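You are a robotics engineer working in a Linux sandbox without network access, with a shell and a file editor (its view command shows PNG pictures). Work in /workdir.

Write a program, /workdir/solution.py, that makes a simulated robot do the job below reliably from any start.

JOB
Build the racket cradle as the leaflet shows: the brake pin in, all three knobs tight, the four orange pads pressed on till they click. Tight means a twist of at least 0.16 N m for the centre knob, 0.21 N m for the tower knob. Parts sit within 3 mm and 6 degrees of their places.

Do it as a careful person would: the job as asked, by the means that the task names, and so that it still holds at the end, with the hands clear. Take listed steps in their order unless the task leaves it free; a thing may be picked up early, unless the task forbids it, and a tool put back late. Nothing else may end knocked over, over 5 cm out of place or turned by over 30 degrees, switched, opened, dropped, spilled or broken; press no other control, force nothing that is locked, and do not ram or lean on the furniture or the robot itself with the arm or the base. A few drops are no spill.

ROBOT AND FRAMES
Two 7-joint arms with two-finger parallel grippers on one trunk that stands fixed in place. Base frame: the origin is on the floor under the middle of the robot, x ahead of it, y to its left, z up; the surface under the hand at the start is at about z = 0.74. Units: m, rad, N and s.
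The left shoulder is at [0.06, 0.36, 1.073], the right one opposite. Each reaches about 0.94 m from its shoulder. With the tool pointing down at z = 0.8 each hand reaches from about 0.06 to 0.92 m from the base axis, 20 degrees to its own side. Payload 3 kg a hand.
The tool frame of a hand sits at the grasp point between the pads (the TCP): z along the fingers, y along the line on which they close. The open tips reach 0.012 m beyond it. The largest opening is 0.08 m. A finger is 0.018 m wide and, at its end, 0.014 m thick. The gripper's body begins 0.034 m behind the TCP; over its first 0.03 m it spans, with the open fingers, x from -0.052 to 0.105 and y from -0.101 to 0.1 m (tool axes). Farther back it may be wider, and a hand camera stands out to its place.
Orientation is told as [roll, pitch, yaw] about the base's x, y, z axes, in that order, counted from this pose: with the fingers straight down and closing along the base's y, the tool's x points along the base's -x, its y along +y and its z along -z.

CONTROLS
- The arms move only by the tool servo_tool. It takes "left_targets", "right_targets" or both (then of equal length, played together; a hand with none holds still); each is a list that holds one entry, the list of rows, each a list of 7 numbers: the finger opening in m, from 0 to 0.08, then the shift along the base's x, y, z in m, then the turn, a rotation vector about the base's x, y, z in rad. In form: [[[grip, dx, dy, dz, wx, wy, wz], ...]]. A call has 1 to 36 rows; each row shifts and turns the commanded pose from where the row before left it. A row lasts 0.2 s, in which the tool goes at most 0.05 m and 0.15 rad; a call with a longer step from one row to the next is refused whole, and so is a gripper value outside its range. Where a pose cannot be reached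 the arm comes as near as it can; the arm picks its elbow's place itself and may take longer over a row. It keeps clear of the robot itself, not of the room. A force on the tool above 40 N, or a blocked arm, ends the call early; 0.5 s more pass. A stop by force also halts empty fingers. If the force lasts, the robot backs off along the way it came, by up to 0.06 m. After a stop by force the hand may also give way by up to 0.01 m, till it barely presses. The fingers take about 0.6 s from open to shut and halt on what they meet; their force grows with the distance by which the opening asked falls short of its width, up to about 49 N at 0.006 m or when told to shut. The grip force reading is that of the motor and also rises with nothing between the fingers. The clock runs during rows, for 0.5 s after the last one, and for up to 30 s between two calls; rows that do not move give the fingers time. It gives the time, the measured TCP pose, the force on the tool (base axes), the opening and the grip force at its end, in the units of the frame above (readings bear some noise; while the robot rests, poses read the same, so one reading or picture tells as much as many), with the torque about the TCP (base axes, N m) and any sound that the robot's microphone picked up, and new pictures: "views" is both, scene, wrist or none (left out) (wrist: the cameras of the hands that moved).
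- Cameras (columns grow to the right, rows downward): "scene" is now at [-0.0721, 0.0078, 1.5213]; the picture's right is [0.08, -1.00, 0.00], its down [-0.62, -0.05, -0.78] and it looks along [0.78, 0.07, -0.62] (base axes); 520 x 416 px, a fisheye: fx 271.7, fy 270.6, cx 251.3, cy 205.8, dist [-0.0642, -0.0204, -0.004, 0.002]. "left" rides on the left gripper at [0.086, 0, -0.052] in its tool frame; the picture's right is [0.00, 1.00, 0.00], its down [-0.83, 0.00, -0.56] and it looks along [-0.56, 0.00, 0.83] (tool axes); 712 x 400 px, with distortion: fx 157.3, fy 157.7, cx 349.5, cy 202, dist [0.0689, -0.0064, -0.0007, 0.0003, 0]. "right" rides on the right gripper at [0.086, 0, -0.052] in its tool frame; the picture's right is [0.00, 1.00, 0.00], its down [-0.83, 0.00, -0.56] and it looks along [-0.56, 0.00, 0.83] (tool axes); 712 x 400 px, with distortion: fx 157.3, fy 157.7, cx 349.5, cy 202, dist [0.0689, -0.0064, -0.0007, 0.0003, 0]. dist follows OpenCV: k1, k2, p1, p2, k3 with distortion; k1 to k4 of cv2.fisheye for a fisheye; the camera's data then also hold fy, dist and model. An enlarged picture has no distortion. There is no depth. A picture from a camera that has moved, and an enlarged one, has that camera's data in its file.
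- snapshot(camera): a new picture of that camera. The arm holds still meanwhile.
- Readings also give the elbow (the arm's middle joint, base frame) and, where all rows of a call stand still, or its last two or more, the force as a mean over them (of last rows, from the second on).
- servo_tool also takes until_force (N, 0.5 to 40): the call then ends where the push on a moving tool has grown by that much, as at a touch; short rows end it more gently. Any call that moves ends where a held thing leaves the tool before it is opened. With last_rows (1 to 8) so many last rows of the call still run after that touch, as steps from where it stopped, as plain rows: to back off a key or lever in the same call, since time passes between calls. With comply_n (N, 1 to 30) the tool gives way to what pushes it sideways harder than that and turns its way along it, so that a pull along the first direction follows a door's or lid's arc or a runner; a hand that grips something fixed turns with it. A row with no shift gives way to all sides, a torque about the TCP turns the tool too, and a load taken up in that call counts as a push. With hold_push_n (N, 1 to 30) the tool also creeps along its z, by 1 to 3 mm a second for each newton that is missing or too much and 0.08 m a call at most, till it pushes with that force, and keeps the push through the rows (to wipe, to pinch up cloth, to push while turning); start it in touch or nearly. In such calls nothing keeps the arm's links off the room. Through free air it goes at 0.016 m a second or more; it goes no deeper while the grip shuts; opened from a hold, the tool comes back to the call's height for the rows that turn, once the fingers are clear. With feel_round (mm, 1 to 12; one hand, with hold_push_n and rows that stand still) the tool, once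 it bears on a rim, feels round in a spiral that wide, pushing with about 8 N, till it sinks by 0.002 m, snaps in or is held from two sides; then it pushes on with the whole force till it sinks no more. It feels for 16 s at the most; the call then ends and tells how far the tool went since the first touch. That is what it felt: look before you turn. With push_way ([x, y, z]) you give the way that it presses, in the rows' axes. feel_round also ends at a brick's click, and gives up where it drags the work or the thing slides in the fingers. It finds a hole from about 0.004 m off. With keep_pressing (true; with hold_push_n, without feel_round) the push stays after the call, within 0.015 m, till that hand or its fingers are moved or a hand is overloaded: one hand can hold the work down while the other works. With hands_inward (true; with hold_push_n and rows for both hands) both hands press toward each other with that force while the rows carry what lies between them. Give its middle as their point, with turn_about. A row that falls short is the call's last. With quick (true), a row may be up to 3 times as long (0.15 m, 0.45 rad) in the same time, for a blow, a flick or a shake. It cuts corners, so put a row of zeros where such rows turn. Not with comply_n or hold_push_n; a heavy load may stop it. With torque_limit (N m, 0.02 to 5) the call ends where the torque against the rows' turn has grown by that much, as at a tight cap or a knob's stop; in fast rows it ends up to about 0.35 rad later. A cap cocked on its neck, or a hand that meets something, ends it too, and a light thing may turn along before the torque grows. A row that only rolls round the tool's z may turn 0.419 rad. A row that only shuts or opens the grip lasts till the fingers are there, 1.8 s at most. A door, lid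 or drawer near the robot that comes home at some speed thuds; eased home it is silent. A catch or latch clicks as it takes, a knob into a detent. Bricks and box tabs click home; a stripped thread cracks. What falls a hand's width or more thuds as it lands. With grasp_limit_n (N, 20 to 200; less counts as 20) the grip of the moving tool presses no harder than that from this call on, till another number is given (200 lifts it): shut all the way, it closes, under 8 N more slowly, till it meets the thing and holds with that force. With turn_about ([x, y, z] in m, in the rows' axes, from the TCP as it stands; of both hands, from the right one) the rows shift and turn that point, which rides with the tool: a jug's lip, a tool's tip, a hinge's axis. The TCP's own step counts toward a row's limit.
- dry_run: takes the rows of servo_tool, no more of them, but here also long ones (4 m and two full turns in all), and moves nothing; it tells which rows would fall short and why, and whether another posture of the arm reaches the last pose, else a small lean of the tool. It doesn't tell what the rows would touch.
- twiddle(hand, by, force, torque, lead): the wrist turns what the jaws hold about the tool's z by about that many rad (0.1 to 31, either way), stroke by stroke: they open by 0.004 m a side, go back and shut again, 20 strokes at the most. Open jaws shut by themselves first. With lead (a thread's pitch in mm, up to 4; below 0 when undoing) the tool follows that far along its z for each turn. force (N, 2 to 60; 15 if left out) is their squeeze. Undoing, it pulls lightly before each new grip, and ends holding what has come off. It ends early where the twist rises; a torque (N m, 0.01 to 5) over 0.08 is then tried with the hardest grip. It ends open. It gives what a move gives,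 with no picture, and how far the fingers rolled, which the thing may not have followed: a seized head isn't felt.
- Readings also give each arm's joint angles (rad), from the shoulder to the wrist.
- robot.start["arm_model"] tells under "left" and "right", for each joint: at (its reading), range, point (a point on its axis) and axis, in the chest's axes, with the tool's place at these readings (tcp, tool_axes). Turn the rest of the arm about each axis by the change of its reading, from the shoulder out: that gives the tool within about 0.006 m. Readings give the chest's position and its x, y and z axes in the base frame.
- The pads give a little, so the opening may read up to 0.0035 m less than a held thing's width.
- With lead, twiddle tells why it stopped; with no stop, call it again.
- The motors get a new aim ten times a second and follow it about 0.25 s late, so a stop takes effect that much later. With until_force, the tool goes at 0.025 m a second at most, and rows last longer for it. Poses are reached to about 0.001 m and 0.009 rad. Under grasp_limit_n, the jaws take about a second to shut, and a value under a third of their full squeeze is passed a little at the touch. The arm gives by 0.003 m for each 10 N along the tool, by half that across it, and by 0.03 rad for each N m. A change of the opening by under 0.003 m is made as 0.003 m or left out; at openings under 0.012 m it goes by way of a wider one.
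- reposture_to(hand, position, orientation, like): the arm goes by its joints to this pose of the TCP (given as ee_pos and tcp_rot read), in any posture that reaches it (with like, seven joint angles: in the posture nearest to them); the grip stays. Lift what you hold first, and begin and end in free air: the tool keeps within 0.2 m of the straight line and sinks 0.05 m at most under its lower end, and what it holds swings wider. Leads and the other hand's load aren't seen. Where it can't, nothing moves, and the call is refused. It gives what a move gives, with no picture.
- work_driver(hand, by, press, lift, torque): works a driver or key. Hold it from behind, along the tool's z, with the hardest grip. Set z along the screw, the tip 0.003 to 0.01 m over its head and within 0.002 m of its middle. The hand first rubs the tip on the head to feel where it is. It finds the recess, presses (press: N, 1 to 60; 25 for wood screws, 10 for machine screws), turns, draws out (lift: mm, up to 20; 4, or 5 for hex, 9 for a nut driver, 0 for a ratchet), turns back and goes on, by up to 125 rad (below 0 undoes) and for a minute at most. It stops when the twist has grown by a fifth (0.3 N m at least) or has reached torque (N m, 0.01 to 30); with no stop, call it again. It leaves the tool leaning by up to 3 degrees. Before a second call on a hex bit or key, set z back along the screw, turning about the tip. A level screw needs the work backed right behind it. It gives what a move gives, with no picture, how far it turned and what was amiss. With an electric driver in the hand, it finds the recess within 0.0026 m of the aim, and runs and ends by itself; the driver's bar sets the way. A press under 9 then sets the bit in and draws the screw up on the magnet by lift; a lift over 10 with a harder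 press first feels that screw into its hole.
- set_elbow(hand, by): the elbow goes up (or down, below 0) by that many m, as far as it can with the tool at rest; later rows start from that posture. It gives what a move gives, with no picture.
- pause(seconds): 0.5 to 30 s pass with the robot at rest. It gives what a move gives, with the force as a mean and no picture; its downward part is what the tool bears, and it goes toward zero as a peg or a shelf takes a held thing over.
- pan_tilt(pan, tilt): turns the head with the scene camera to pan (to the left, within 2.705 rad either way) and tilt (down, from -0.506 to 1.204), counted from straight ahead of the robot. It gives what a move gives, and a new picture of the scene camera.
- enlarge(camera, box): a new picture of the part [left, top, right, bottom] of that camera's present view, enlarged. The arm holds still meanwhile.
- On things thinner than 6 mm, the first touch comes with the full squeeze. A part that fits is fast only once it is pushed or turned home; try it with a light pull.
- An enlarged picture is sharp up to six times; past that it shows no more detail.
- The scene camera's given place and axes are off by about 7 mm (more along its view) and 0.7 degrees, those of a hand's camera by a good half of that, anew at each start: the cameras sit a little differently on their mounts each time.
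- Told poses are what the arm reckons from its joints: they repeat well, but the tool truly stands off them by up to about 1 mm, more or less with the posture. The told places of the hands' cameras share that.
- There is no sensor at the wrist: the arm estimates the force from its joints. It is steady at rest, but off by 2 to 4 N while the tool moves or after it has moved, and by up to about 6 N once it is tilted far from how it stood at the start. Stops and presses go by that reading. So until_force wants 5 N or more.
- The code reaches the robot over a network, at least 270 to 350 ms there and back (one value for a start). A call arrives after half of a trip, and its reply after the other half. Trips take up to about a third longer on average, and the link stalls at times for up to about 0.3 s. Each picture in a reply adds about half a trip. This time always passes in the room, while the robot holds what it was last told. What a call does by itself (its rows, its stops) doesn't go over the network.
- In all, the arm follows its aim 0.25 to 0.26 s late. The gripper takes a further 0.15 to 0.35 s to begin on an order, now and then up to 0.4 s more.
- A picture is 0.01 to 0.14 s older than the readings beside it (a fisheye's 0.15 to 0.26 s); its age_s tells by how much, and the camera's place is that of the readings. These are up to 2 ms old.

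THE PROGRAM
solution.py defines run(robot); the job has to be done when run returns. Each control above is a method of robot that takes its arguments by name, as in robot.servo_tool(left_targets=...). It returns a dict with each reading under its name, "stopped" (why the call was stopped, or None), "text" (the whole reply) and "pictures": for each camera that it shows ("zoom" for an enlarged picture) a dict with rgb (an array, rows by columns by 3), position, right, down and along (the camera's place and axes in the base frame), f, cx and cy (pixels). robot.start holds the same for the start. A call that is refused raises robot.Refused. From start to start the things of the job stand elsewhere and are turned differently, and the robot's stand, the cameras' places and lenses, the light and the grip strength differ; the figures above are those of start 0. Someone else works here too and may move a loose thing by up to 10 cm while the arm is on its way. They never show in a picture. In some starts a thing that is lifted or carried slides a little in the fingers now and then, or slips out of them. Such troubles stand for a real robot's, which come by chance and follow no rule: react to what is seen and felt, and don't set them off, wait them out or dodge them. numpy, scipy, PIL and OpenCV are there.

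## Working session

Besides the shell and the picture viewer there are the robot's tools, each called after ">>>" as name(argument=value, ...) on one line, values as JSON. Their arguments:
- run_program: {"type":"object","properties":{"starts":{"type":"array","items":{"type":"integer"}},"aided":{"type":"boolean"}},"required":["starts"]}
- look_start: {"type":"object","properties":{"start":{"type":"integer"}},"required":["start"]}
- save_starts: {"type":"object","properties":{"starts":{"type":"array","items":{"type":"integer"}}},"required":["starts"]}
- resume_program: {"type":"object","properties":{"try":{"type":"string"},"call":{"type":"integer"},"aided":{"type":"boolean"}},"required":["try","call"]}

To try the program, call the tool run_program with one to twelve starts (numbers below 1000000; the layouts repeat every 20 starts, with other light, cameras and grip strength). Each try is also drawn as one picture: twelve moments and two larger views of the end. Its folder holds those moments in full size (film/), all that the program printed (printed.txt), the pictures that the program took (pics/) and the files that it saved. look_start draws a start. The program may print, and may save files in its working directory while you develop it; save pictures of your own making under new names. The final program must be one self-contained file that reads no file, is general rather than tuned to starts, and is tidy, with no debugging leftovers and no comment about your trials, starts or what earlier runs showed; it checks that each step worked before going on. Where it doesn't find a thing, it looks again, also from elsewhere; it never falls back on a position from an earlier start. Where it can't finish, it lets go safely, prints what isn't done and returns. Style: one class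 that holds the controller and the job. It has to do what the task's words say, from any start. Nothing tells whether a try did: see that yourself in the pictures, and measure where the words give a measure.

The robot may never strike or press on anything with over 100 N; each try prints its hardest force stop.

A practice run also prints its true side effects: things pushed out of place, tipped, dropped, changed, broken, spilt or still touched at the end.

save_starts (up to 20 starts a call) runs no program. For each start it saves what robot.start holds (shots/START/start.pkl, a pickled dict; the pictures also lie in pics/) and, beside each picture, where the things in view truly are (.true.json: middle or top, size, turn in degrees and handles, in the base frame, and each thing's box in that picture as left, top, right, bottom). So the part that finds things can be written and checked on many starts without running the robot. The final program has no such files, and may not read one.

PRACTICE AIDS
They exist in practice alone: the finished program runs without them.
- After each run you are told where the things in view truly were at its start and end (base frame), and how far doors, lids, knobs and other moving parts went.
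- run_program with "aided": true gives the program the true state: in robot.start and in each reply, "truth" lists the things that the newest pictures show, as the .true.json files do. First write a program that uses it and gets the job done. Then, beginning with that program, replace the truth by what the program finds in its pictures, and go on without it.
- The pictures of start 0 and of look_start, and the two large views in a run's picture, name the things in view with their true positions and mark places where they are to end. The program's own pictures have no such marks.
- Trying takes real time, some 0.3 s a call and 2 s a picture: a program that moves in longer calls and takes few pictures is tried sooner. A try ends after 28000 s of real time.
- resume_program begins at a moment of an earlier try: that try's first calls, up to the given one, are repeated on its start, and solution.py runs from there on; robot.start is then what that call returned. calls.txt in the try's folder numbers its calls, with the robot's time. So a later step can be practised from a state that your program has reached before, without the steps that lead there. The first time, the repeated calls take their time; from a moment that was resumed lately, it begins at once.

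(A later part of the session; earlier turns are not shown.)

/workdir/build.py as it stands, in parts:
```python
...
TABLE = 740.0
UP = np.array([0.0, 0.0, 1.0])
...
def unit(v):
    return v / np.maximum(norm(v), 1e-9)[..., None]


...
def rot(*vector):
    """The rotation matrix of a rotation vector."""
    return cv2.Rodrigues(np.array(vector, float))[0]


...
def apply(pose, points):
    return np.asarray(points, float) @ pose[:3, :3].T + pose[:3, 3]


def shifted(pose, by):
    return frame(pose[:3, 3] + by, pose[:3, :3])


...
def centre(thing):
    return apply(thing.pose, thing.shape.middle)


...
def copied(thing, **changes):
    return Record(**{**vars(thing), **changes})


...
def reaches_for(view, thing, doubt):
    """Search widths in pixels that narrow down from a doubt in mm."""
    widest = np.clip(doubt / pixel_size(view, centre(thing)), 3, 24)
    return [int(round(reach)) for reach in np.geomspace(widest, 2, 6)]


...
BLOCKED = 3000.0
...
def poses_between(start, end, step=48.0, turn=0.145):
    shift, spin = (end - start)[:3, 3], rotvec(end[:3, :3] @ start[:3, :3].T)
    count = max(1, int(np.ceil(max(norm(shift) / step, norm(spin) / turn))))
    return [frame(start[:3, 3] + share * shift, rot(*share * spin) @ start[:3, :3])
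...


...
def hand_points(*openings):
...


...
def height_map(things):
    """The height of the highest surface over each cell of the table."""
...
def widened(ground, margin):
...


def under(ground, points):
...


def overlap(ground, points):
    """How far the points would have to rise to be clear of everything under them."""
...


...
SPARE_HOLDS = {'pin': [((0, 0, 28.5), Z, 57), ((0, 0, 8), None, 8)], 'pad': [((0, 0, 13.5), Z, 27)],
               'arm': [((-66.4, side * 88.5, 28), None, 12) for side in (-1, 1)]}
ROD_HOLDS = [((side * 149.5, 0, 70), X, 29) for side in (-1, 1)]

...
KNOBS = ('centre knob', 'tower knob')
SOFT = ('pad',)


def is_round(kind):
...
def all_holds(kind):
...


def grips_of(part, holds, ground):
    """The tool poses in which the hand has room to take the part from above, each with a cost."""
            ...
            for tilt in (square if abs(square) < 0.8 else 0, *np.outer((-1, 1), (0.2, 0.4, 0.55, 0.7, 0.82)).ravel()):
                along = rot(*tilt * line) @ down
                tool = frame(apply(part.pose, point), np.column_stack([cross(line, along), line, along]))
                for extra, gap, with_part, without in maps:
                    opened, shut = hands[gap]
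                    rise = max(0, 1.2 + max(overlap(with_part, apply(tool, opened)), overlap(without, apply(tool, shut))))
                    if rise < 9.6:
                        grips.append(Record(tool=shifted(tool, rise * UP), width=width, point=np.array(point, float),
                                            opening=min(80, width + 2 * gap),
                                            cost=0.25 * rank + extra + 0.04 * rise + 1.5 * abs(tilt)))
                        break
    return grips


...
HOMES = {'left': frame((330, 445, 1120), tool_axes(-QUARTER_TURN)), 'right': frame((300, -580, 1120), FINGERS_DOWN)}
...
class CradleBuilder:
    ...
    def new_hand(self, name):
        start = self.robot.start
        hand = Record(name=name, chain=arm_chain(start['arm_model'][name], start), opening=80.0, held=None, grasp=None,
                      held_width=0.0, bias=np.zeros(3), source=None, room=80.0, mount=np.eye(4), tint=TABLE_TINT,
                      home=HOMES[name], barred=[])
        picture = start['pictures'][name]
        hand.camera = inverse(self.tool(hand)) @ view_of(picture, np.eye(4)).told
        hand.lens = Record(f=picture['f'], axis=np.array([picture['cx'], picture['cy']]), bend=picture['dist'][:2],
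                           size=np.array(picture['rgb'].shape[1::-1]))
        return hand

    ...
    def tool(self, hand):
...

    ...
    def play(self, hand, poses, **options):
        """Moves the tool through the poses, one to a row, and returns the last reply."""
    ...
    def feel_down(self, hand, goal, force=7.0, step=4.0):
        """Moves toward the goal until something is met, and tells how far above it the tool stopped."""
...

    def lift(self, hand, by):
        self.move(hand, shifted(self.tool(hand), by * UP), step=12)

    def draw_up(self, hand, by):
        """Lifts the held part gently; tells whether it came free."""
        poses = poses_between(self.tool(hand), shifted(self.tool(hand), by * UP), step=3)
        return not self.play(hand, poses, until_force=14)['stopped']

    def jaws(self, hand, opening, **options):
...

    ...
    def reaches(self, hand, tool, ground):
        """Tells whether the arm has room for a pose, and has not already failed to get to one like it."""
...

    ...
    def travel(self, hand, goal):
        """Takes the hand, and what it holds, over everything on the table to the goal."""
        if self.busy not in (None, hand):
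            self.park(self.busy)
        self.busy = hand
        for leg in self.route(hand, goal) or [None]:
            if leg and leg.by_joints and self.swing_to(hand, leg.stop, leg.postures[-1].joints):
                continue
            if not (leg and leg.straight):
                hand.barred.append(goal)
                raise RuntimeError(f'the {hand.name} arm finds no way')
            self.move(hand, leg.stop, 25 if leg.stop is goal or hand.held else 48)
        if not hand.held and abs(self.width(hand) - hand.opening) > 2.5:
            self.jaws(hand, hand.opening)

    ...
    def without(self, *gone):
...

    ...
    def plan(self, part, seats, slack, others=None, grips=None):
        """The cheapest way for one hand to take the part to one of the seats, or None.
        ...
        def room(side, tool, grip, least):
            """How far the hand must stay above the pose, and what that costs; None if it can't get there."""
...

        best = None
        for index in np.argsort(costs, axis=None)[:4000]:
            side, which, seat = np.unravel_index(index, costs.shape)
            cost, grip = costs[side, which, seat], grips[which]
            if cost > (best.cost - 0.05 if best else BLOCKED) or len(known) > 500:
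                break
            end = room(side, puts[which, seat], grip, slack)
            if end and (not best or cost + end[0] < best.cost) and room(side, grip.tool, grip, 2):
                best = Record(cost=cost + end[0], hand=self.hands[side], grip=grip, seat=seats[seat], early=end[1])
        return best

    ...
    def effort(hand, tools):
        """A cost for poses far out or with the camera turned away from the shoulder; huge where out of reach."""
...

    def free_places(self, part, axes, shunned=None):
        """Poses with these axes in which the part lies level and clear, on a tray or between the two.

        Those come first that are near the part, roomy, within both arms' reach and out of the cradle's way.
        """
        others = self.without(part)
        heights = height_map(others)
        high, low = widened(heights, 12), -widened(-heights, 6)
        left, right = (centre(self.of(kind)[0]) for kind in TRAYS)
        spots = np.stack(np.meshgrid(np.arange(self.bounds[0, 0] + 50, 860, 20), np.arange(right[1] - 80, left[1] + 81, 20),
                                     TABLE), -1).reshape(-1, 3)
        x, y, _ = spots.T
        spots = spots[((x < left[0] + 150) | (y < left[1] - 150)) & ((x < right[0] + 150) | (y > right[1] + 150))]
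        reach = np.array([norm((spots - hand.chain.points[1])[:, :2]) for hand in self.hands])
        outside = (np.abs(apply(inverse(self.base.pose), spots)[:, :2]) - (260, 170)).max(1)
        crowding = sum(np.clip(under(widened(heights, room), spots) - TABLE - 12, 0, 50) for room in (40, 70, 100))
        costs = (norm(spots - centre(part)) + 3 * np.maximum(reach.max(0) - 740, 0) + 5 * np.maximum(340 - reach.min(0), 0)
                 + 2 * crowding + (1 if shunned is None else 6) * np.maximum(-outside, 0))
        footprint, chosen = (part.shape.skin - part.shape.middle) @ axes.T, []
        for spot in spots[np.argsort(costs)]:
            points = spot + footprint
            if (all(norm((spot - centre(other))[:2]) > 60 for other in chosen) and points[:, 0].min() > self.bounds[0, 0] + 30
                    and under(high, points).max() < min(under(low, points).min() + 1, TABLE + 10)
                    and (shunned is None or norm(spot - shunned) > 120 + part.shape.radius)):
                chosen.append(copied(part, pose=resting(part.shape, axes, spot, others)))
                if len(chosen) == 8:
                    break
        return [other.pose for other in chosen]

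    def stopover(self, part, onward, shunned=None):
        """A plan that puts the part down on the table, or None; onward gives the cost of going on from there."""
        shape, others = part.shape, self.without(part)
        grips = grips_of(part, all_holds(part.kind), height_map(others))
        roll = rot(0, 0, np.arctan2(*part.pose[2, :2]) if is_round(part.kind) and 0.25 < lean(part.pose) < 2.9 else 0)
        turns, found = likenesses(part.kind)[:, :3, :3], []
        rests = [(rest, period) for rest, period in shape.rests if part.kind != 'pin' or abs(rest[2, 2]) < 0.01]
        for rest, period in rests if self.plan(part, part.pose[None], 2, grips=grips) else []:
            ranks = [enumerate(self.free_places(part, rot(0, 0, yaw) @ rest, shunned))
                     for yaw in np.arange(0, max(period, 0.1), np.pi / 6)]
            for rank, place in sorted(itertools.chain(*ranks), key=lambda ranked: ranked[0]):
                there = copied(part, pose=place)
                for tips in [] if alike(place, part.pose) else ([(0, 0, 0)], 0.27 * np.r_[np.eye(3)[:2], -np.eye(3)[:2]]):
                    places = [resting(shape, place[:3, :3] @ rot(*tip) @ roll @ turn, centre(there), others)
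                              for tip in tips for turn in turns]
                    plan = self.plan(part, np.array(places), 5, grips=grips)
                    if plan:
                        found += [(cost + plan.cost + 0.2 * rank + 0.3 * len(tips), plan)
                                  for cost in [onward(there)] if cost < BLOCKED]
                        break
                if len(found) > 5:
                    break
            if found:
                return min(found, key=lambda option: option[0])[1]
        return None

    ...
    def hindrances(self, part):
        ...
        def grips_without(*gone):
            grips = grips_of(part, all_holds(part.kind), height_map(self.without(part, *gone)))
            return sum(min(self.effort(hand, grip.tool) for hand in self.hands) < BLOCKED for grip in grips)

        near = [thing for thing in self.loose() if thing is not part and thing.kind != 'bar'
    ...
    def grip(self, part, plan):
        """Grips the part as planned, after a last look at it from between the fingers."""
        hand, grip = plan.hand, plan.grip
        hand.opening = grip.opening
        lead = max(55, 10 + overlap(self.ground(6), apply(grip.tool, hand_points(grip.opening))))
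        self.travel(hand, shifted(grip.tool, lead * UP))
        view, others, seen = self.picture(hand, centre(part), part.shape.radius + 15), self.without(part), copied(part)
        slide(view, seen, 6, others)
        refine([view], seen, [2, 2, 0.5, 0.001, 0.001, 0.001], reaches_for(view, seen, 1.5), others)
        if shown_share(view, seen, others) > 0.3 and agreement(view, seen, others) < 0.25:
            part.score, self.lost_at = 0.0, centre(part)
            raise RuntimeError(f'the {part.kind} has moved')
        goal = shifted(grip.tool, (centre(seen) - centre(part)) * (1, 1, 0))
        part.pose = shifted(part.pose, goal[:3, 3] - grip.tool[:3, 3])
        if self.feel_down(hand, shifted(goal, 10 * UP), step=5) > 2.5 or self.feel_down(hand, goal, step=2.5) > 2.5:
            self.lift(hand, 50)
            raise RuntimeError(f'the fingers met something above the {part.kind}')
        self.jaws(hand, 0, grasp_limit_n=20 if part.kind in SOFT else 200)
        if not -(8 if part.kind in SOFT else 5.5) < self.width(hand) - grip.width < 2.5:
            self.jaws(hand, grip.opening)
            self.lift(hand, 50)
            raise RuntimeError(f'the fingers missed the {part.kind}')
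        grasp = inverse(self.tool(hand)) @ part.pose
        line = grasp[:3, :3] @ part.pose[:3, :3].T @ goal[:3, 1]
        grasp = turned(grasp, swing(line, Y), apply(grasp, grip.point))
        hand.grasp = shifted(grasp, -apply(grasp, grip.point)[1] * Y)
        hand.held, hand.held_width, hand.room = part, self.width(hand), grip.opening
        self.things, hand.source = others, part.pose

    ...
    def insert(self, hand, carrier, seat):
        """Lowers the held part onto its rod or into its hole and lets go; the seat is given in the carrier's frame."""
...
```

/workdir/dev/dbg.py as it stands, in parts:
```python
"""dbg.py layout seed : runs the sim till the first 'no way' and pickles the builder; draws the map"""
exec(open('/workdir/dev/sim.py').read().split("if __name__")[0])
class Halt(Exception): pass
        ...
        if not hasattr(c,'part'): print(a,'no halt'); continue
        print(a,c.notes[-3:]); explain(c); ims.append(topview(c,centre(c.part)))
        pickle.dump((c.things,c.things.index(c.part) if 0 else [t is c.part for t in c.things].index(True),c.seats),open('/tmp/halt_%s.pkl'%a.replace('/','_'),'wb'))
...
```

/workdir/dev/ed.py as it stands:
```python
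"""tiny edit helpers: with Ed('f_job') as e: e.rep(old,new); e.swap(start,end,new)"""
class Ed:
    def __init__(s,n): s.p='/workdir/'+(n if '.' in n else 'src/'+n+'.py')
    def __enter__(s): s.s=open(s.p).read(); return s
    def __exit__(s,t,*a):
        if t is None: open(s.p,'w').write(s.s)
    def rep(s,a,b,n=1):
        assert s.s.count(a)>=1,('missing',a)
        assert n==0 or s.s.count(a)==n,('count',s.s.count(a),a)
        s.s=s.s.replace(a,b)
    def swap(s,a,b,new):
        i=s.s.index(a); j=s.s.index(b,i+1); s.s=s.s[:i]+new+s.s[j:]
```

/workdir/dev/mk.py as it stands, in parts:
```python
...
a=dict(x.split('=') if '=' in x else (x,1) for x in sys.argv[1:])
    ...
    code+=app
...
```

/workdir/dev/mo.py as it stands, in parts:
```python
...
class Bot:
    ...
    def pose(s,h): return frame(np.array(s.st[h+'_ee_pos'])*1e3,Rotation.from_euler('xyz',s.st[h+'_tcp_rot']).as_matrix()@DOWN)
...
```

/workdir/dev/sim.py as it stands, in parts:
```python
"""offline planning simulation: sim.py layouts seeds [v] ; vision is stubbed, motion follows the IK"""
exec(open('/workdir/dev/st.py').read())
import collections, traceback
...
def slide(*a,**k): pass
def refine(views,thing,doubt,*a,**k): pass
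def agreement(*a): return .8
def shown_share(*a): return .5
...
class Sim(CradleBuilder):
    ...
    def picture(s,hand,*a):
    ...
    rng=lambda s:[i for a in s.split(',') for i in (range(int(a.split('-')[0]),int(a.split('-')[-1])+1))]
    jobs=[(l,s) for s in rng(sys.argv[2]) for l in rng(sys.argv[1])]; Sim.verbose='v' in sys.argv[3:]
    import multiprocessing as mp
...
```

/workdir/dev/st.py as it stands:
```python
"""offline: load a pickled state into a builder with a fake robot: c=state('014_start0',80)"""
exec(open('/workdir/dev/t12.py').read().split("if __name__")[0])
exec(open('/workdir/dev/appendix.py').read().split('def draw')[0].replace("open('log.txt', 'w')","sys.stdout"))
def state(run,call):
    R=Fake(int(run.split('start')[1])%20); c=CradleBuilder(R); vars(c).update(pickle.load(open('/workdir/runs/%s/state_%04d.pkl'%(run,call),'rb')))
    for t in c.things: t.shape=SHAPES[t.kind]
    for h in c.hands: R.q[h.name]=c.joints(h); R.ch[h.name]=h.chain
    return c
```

```bash
cd /workdir; export OMP_NUM_THREADS=1 OPENBLAS_NUM_THREADS=1; sed -i 's/print(a,c.notes\[-3:\]); //; s/explain(c); ims/print(a,end=" "); explain(c); ims/' dev/dbg.py; python dev/dbg.py 3/2 6/2 9/2 12/2 13/4 14/4 4/6 7/6 16/2
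```

```text
pad: dev slip; trying again
3/2 pad(789.5 273.8 740.1 | yaw 149.6 lean 0.3) s0.80 seat (753.0 74.1 894.6 | yaw -93.2 lean 0.0)
 grips 0 in reach [0, 0] room [0, 0]
 hindrances []
pad: dev slip; trying again
6/2 pad(469.3 -5.3 752.1 | yaw -170.1 lean 90.1) s0.80 seat (536.2 89.4 894.6 | yaw -108.0 lean 0.0)
 grips 0 in reach [0, 0] room [0, 0]
 hindrances []
block: dev slip; trying again
9/2 tower knob(563.4 -126.5 748.0 | yaw 22.2 lean 0.3) s0.80 seat (516.9 -129.8 880.0 | yaw -90.5 lean 0.0)
 grips 0 in reach [0, 0] room [0, 0]
 hindrances []
support: dev slip; trying again
12/2 support(638.3 135.2 779.4 | yaw 27.1 lean 144.4) s0.80 seat (766.9 141.1 861.0 | yaw 26.3 lean 0.0)
 grips 0 in reach [0, 0] room [0, 0]
 hindrances []
ring: dev slip; trying again
13/4 tower knob(759.5 -153.9 763.7 | yaw -100.1 lean 89.4) s0.80 seat (755.7 212.4 880.0 | yaw 72.0 lean 0.0)
 grips 0 in reach [0, 0] room [0, 0]
 hindrances []
arm: dev slip; trying again
14/4 arm(724.0 545.6 763.9 | yaw 109.9 lean 149.1) s0.80 seat (756.0 145.5 851.0 | yaw -28.1 lean 0.0)
 grips 0 in reach [0, 0] room [0, 0]
 hindrances []
centre knob: dev slip; trying again
4/6 centre knob(550.0 133.9 758.7 | yaw 85.3 lean 90.2) s0.80 seat (441.2 172.5 807.0 | yaw -149.2 lean 0.0)
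 grips 0 in reach [0, 0] room [0, 0]
 hindrances []
tower knob: dev slip; trying again
7/6 tower knob(640.1 -32.9 779.5 | yaw 77.6 lean 179.8) s0.80 seat (626.0 -125.9 880.0 | yaw -67.9 lean 0.0)
 grips 0 in reach [0, 0] room [0, 0]
 hindrances []
16/2 bar(815.7 169.6 740.1 | yaw 89.3 lean 0.9) s0.80 seat (645.2 141.0 789.0 | yaw -61.2 lean 0.0)
 grips 0 in reach [0, 0] room [0, 0]
 hindrances []
```

View /tmp/a.png

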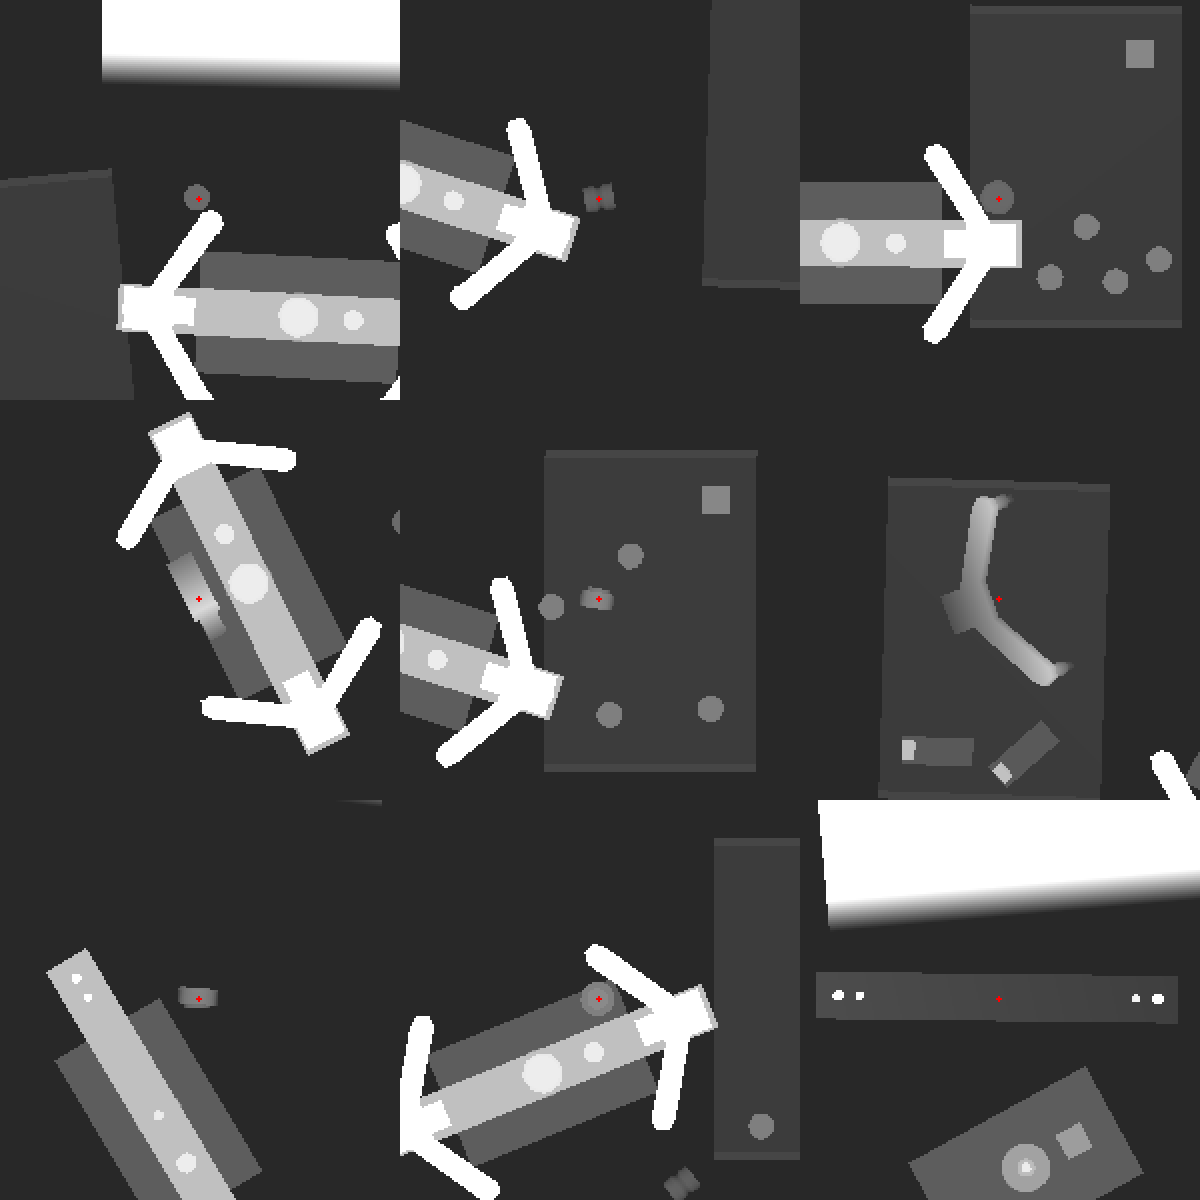

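```bash
cd /workdir; cat > /tmp/e6.py <<'E'
import sys; sys.path.insert(0,'/workdir/dev')
from ed import Ed
with Ed('e_reach') as e:
    e.rep('''               'arm': [((-66.4, side * 88.5, 28), None, 12) for side in (-1, 1)]}
''','''               'arm': [((-66.4, side * 88.5, 28), None, 12) for side in (-1, 1)], 'ring': [((0, 0, 4.5), Z, 9)],
               'centre knob': [((0, 0, 9), Z, 18)], 'tower knob': [((0, 0, 9), Z, 18)]}
''')
    e.rep('''opening=min(80, width + 2 * gap),
                                            cost=''','''opening=min(80, width + 2 * gap), detour=np.zeros(3),
                                            cost=''')
    e.s=e.s.rstrip('\n')+'''


def sidelong_grips(part, things):
    """Grips under the cradle's arms: the hand comes down a detour away, and goes in and out nearly on the level."""
    overhangs = [thing for thing in things if thing.carrier and thing.pose[2, 3] > CEILING]
    low = height_map([thing for thing in things if not any(thing is other for other in overhangs)])
    floor, roof, grips = widened(low, 2), widened(height_map(things), 5), []
    for grip in grips_of(part, all_holds(part.kind), low) if overhangs else []:
        hand, skin = apply(grip.tool, hand_points(grip.opening, grip.width)), apply(part.pose, part.shape.skin) + 2 * UP
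        back = unit((-grip.tool[:3, 2] + 0.01 * grip.tool[:3, 0]) * (1, 1, 0))
        for length, turn in itertools.product((40, 80, 130), (0, 0.7, -0.7)):
            detour = length * rot(0, 0, turn) @ back + 0.1 * length * UP
            points = np.vstack([hand, skin])
            path = (points + share * detour for share in np.linspace(0, 1, length // 8))
            if overlap(roof, points + detour) < -1.5 and all(
                    (step[:, 2] > np.where(step[:, 2] < CEILING, under(floor, step), under(roof, step))).all() for step in path):
                grips.append(copied(grip, detour=detour, cost=grip.cost + length / 100))
                break
    return grips


'''
    e.rep('''SOFT = ('pad',)
''','''SOFT = ('pad',)
CEILING = TABLE + 106  # A hand passes under the cradle's arms if it stays below this.
''')
with Ed('f_job') as e:
    e.rep("home=HOMES[name], barred=[])","home=HOMES[name], barred=[], entry=None)")
    e.rep('''    def lift(self, hand, by):
''','''    def withdraw(self, hand):
        """Takes a hand that has reached under the cradle's arms out again the way it came."""
        if hand.entry is not None:
            self.play(hand, poses_between(self.tool(hand), hand.entry, 4), until_force=20)
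            hand.entry = None

    def lift(self, hand, by):
        self.withdraw(hand)
''')
    e.rep('''        """Lifts the held part gently; tells whether it came free."""
''','''        """Lifts the held part gently; tells whether it came free."""
        self.withdraw(hand)
''')
    e.rep('''        self.busy = hand
        for leg in''','''        self.busy = hand
        self.withdraw(hand)
        for leg in''')
    e.rep("and room(side, grip.tool, grip, 2):","and room(side, shifted(grip.tool, grip.detour), grip, 2):")
    e.rep('''        grips = grips_of(part, all_holds(part.kind), height_map(others))
''','''        grips = self.in_reach(grips_of(part, all_holds(part.kind), height_map(others)))
        grips = grips or self.in_reach(sidelong_grips(part, others))
''')
    e.rep("for rest, period in rests if self.plan(part, part.pose[None], 2, grips=grips) else []:","for rest, period in rests if grips else []:")
    e.rep('''    def free_places(''','''    def in_reach(self, grips):
        ground = self.ground(5)
        return [grip for grip in grips if any(self.effort(hand, grip.tool) < BLOCKED and self.reaches(hand, grip.tool, ground)
                                              for hand in self.hands)]

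    def free_places(''')
    e.rep('''            grips = grips_of(part, all_holds(part.kind), height_map(self.without(part, *gone)))
            return sum(min(self.effort(hand, grip.tool) for hand in self.hands) < BLOCKED for grip in grips)
''','''            others = self.without(part, *gone)
            return len(self.in_reach(grips_of(part, all_holds(part.kind), height_map(others)) or sidelong_grips(part, others)))
''')
    e.swap('''        lead = max(55, 10 + overlap(''','''        self.jaws(hand, 0, grasp_limit_n''','''        entry = shifted(grip.tool, grip.detour)
        self.travel(hand, shifted(entry, max(55, 10 + overlap(self.ground(6), apply(entry, hand_points(grip.opening)))) * UP))
        view, others, seen = self.picture(hand, centre(part), part.shape.radius + 15), self.without(part), copied(part)
        slide(view, seen, 6, others)
        refine([view], seen, [2, 2, 0.5, 0.001, 0.001, 0.001], reaches_for(view, seen, 1.5), others)
        found = agreement(view, seen, others) > 0.25
        if not found and shown_share(view, seen, others) > 0.3:
            part.score, self.lost_at = 0.0, centre(part)
            raise RuntimeError(f'the {part.kind} has moved')
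        correction = (centre(seen) - centre(part)) * (1, 1, 0) * found
        goal, entry, part.pose = (shifted(pose, correction) for pose in (grip.tool, entry, part.pose))
        met = self.feel_down(hand, shifted(entry, 10 * UP), step=5) > 2.5 or self.feel_down(hand, entry, step=2.5) > 2.5
        if grip.detour.any() and not met:
            hand.entry = entry
            met = self.play(hand, poses_between(self.tool(hand), goal, 4), until_force=7)['stopped']
        if met:
            self.lift(hand, 50)
            raise RuntimeError(f'the fingers met something on their way to the {part.kind}')
''')
E
python /tmp/e6.py; python dev/mk.py;  export OMP_NUM_THREADS=1 OPENBLAS_NUM_THREADS=1; python - <<'E'
import sys; sys.path.insert(0,'/workdir/dev')
from ed import Ed
with Ed('dev/sim.py') as e:
    e.rep("    jobs=[(l,s) for s in rng(sys.argv[2]) for l in rng(sys.argv[1])];","    jobs=[tuple(map(int,a.split('/'))) for a in sys.argv[1].split(',')] if '/' in sys.argv[1] else [(l,s) for s in rng(sys.argv[2]) for l in rng(sys.argv[1])];")
E
time python dev/sim.py 3/2,6/2,9/2,12/2,13/4,14/4,4/6,7/6 0
```

```text
built 2258 lines {}
3/2 FAIL@15 cpu42 calls[361, 42] puts2  {'pad: no way is found to take the pad': 8, 'Stopped: the pad could not be put on': 1} ['MOVE block(693.5 -162.6 772.6 | yaw 49.5 lean 87.7) s0.80', 'DROP pad(788.6 274.0 740.0 | yaw 149.8 lean 0.0) s0.80']
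6/2 FAIL@15 cpu19 calls[325, 30] puts0  {'pad: no way is found to take the pad': 8, 'Stopped: the pad could not be put on': 1} ['MOVE support(468.7 540.1 748.0 | yaw 56.3 lean 0.0) s0.80', 'DROP pad(469.1 -5.2 752.0 | yaw -170.1 lean 90.0) s0.80']
9/2 FAIL@11 cpu44 calls[247, 21] puts1  {'tower knob: no way is found to take the tower knob': 8, 'Stopped: the tower knob could not be put on': 1} ['DROP block(551.6 241.1 740.0 | yaw -131.5 lean 0.0) s0.80', 'MOVE tower knob(563.3 -127.2 748.0 | yaw 22.4 lean 0.0) s0.80']
12/2 FAIL@9 cpu18 calls[193, 24] puts0  {'support: no way is found to take the support': 7, 'Stopped: the support could not be put on': 1} ['MOVE ring(836.2 -260.1 740.0 | yaw 0.0 lean 0.1) s0.80', 'DROP support(637.6 135.3 779.4 | yaw 27.3 lean 144.4) s0.80']
13/4 ok cpu44 calls[365, 54] puts104 ['pad', 'pad', 'pad', 'pad']  
14/4 FAIL@7 cpu17 calls[163, 27] puts1 ['pad'] {'arm: no way is found to take the arm': 7, 'Stopped: the arm could not be put on': 1} ['DROP arm(723.7 546.4 763.8 | yaw 109.5 lean 149.0) s0.80']
4/6 ok cpu23 calls[331, 34] puts1   
7/6 FAIL@11 cpu25 calls[247, 21] puts0  {'tower knob: no way is found to take the tower knob': 8, 'Stopped: the tower knob could not be put on': 1} ['DROP tower knob(640.3 -32.9 779.5 | yaw 77.5 lean 180.0) s0.80']
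2 of 8
real	2m9.735s
user	3m37.968s
sys	0m14.952s
```

```bash
cd /workdir; ls; wc -l src/*.py
```

```text
build.py
dev
pics
runs
shots
solution.py
src
src_v023
start0
   177 src/a_geometry.py
   128 src/b_models.py
   190 src/c_edges.py
   314 src/d_finding.py
   276 src/e_reach.py
   992 src/f_job.py
  2077 total
```

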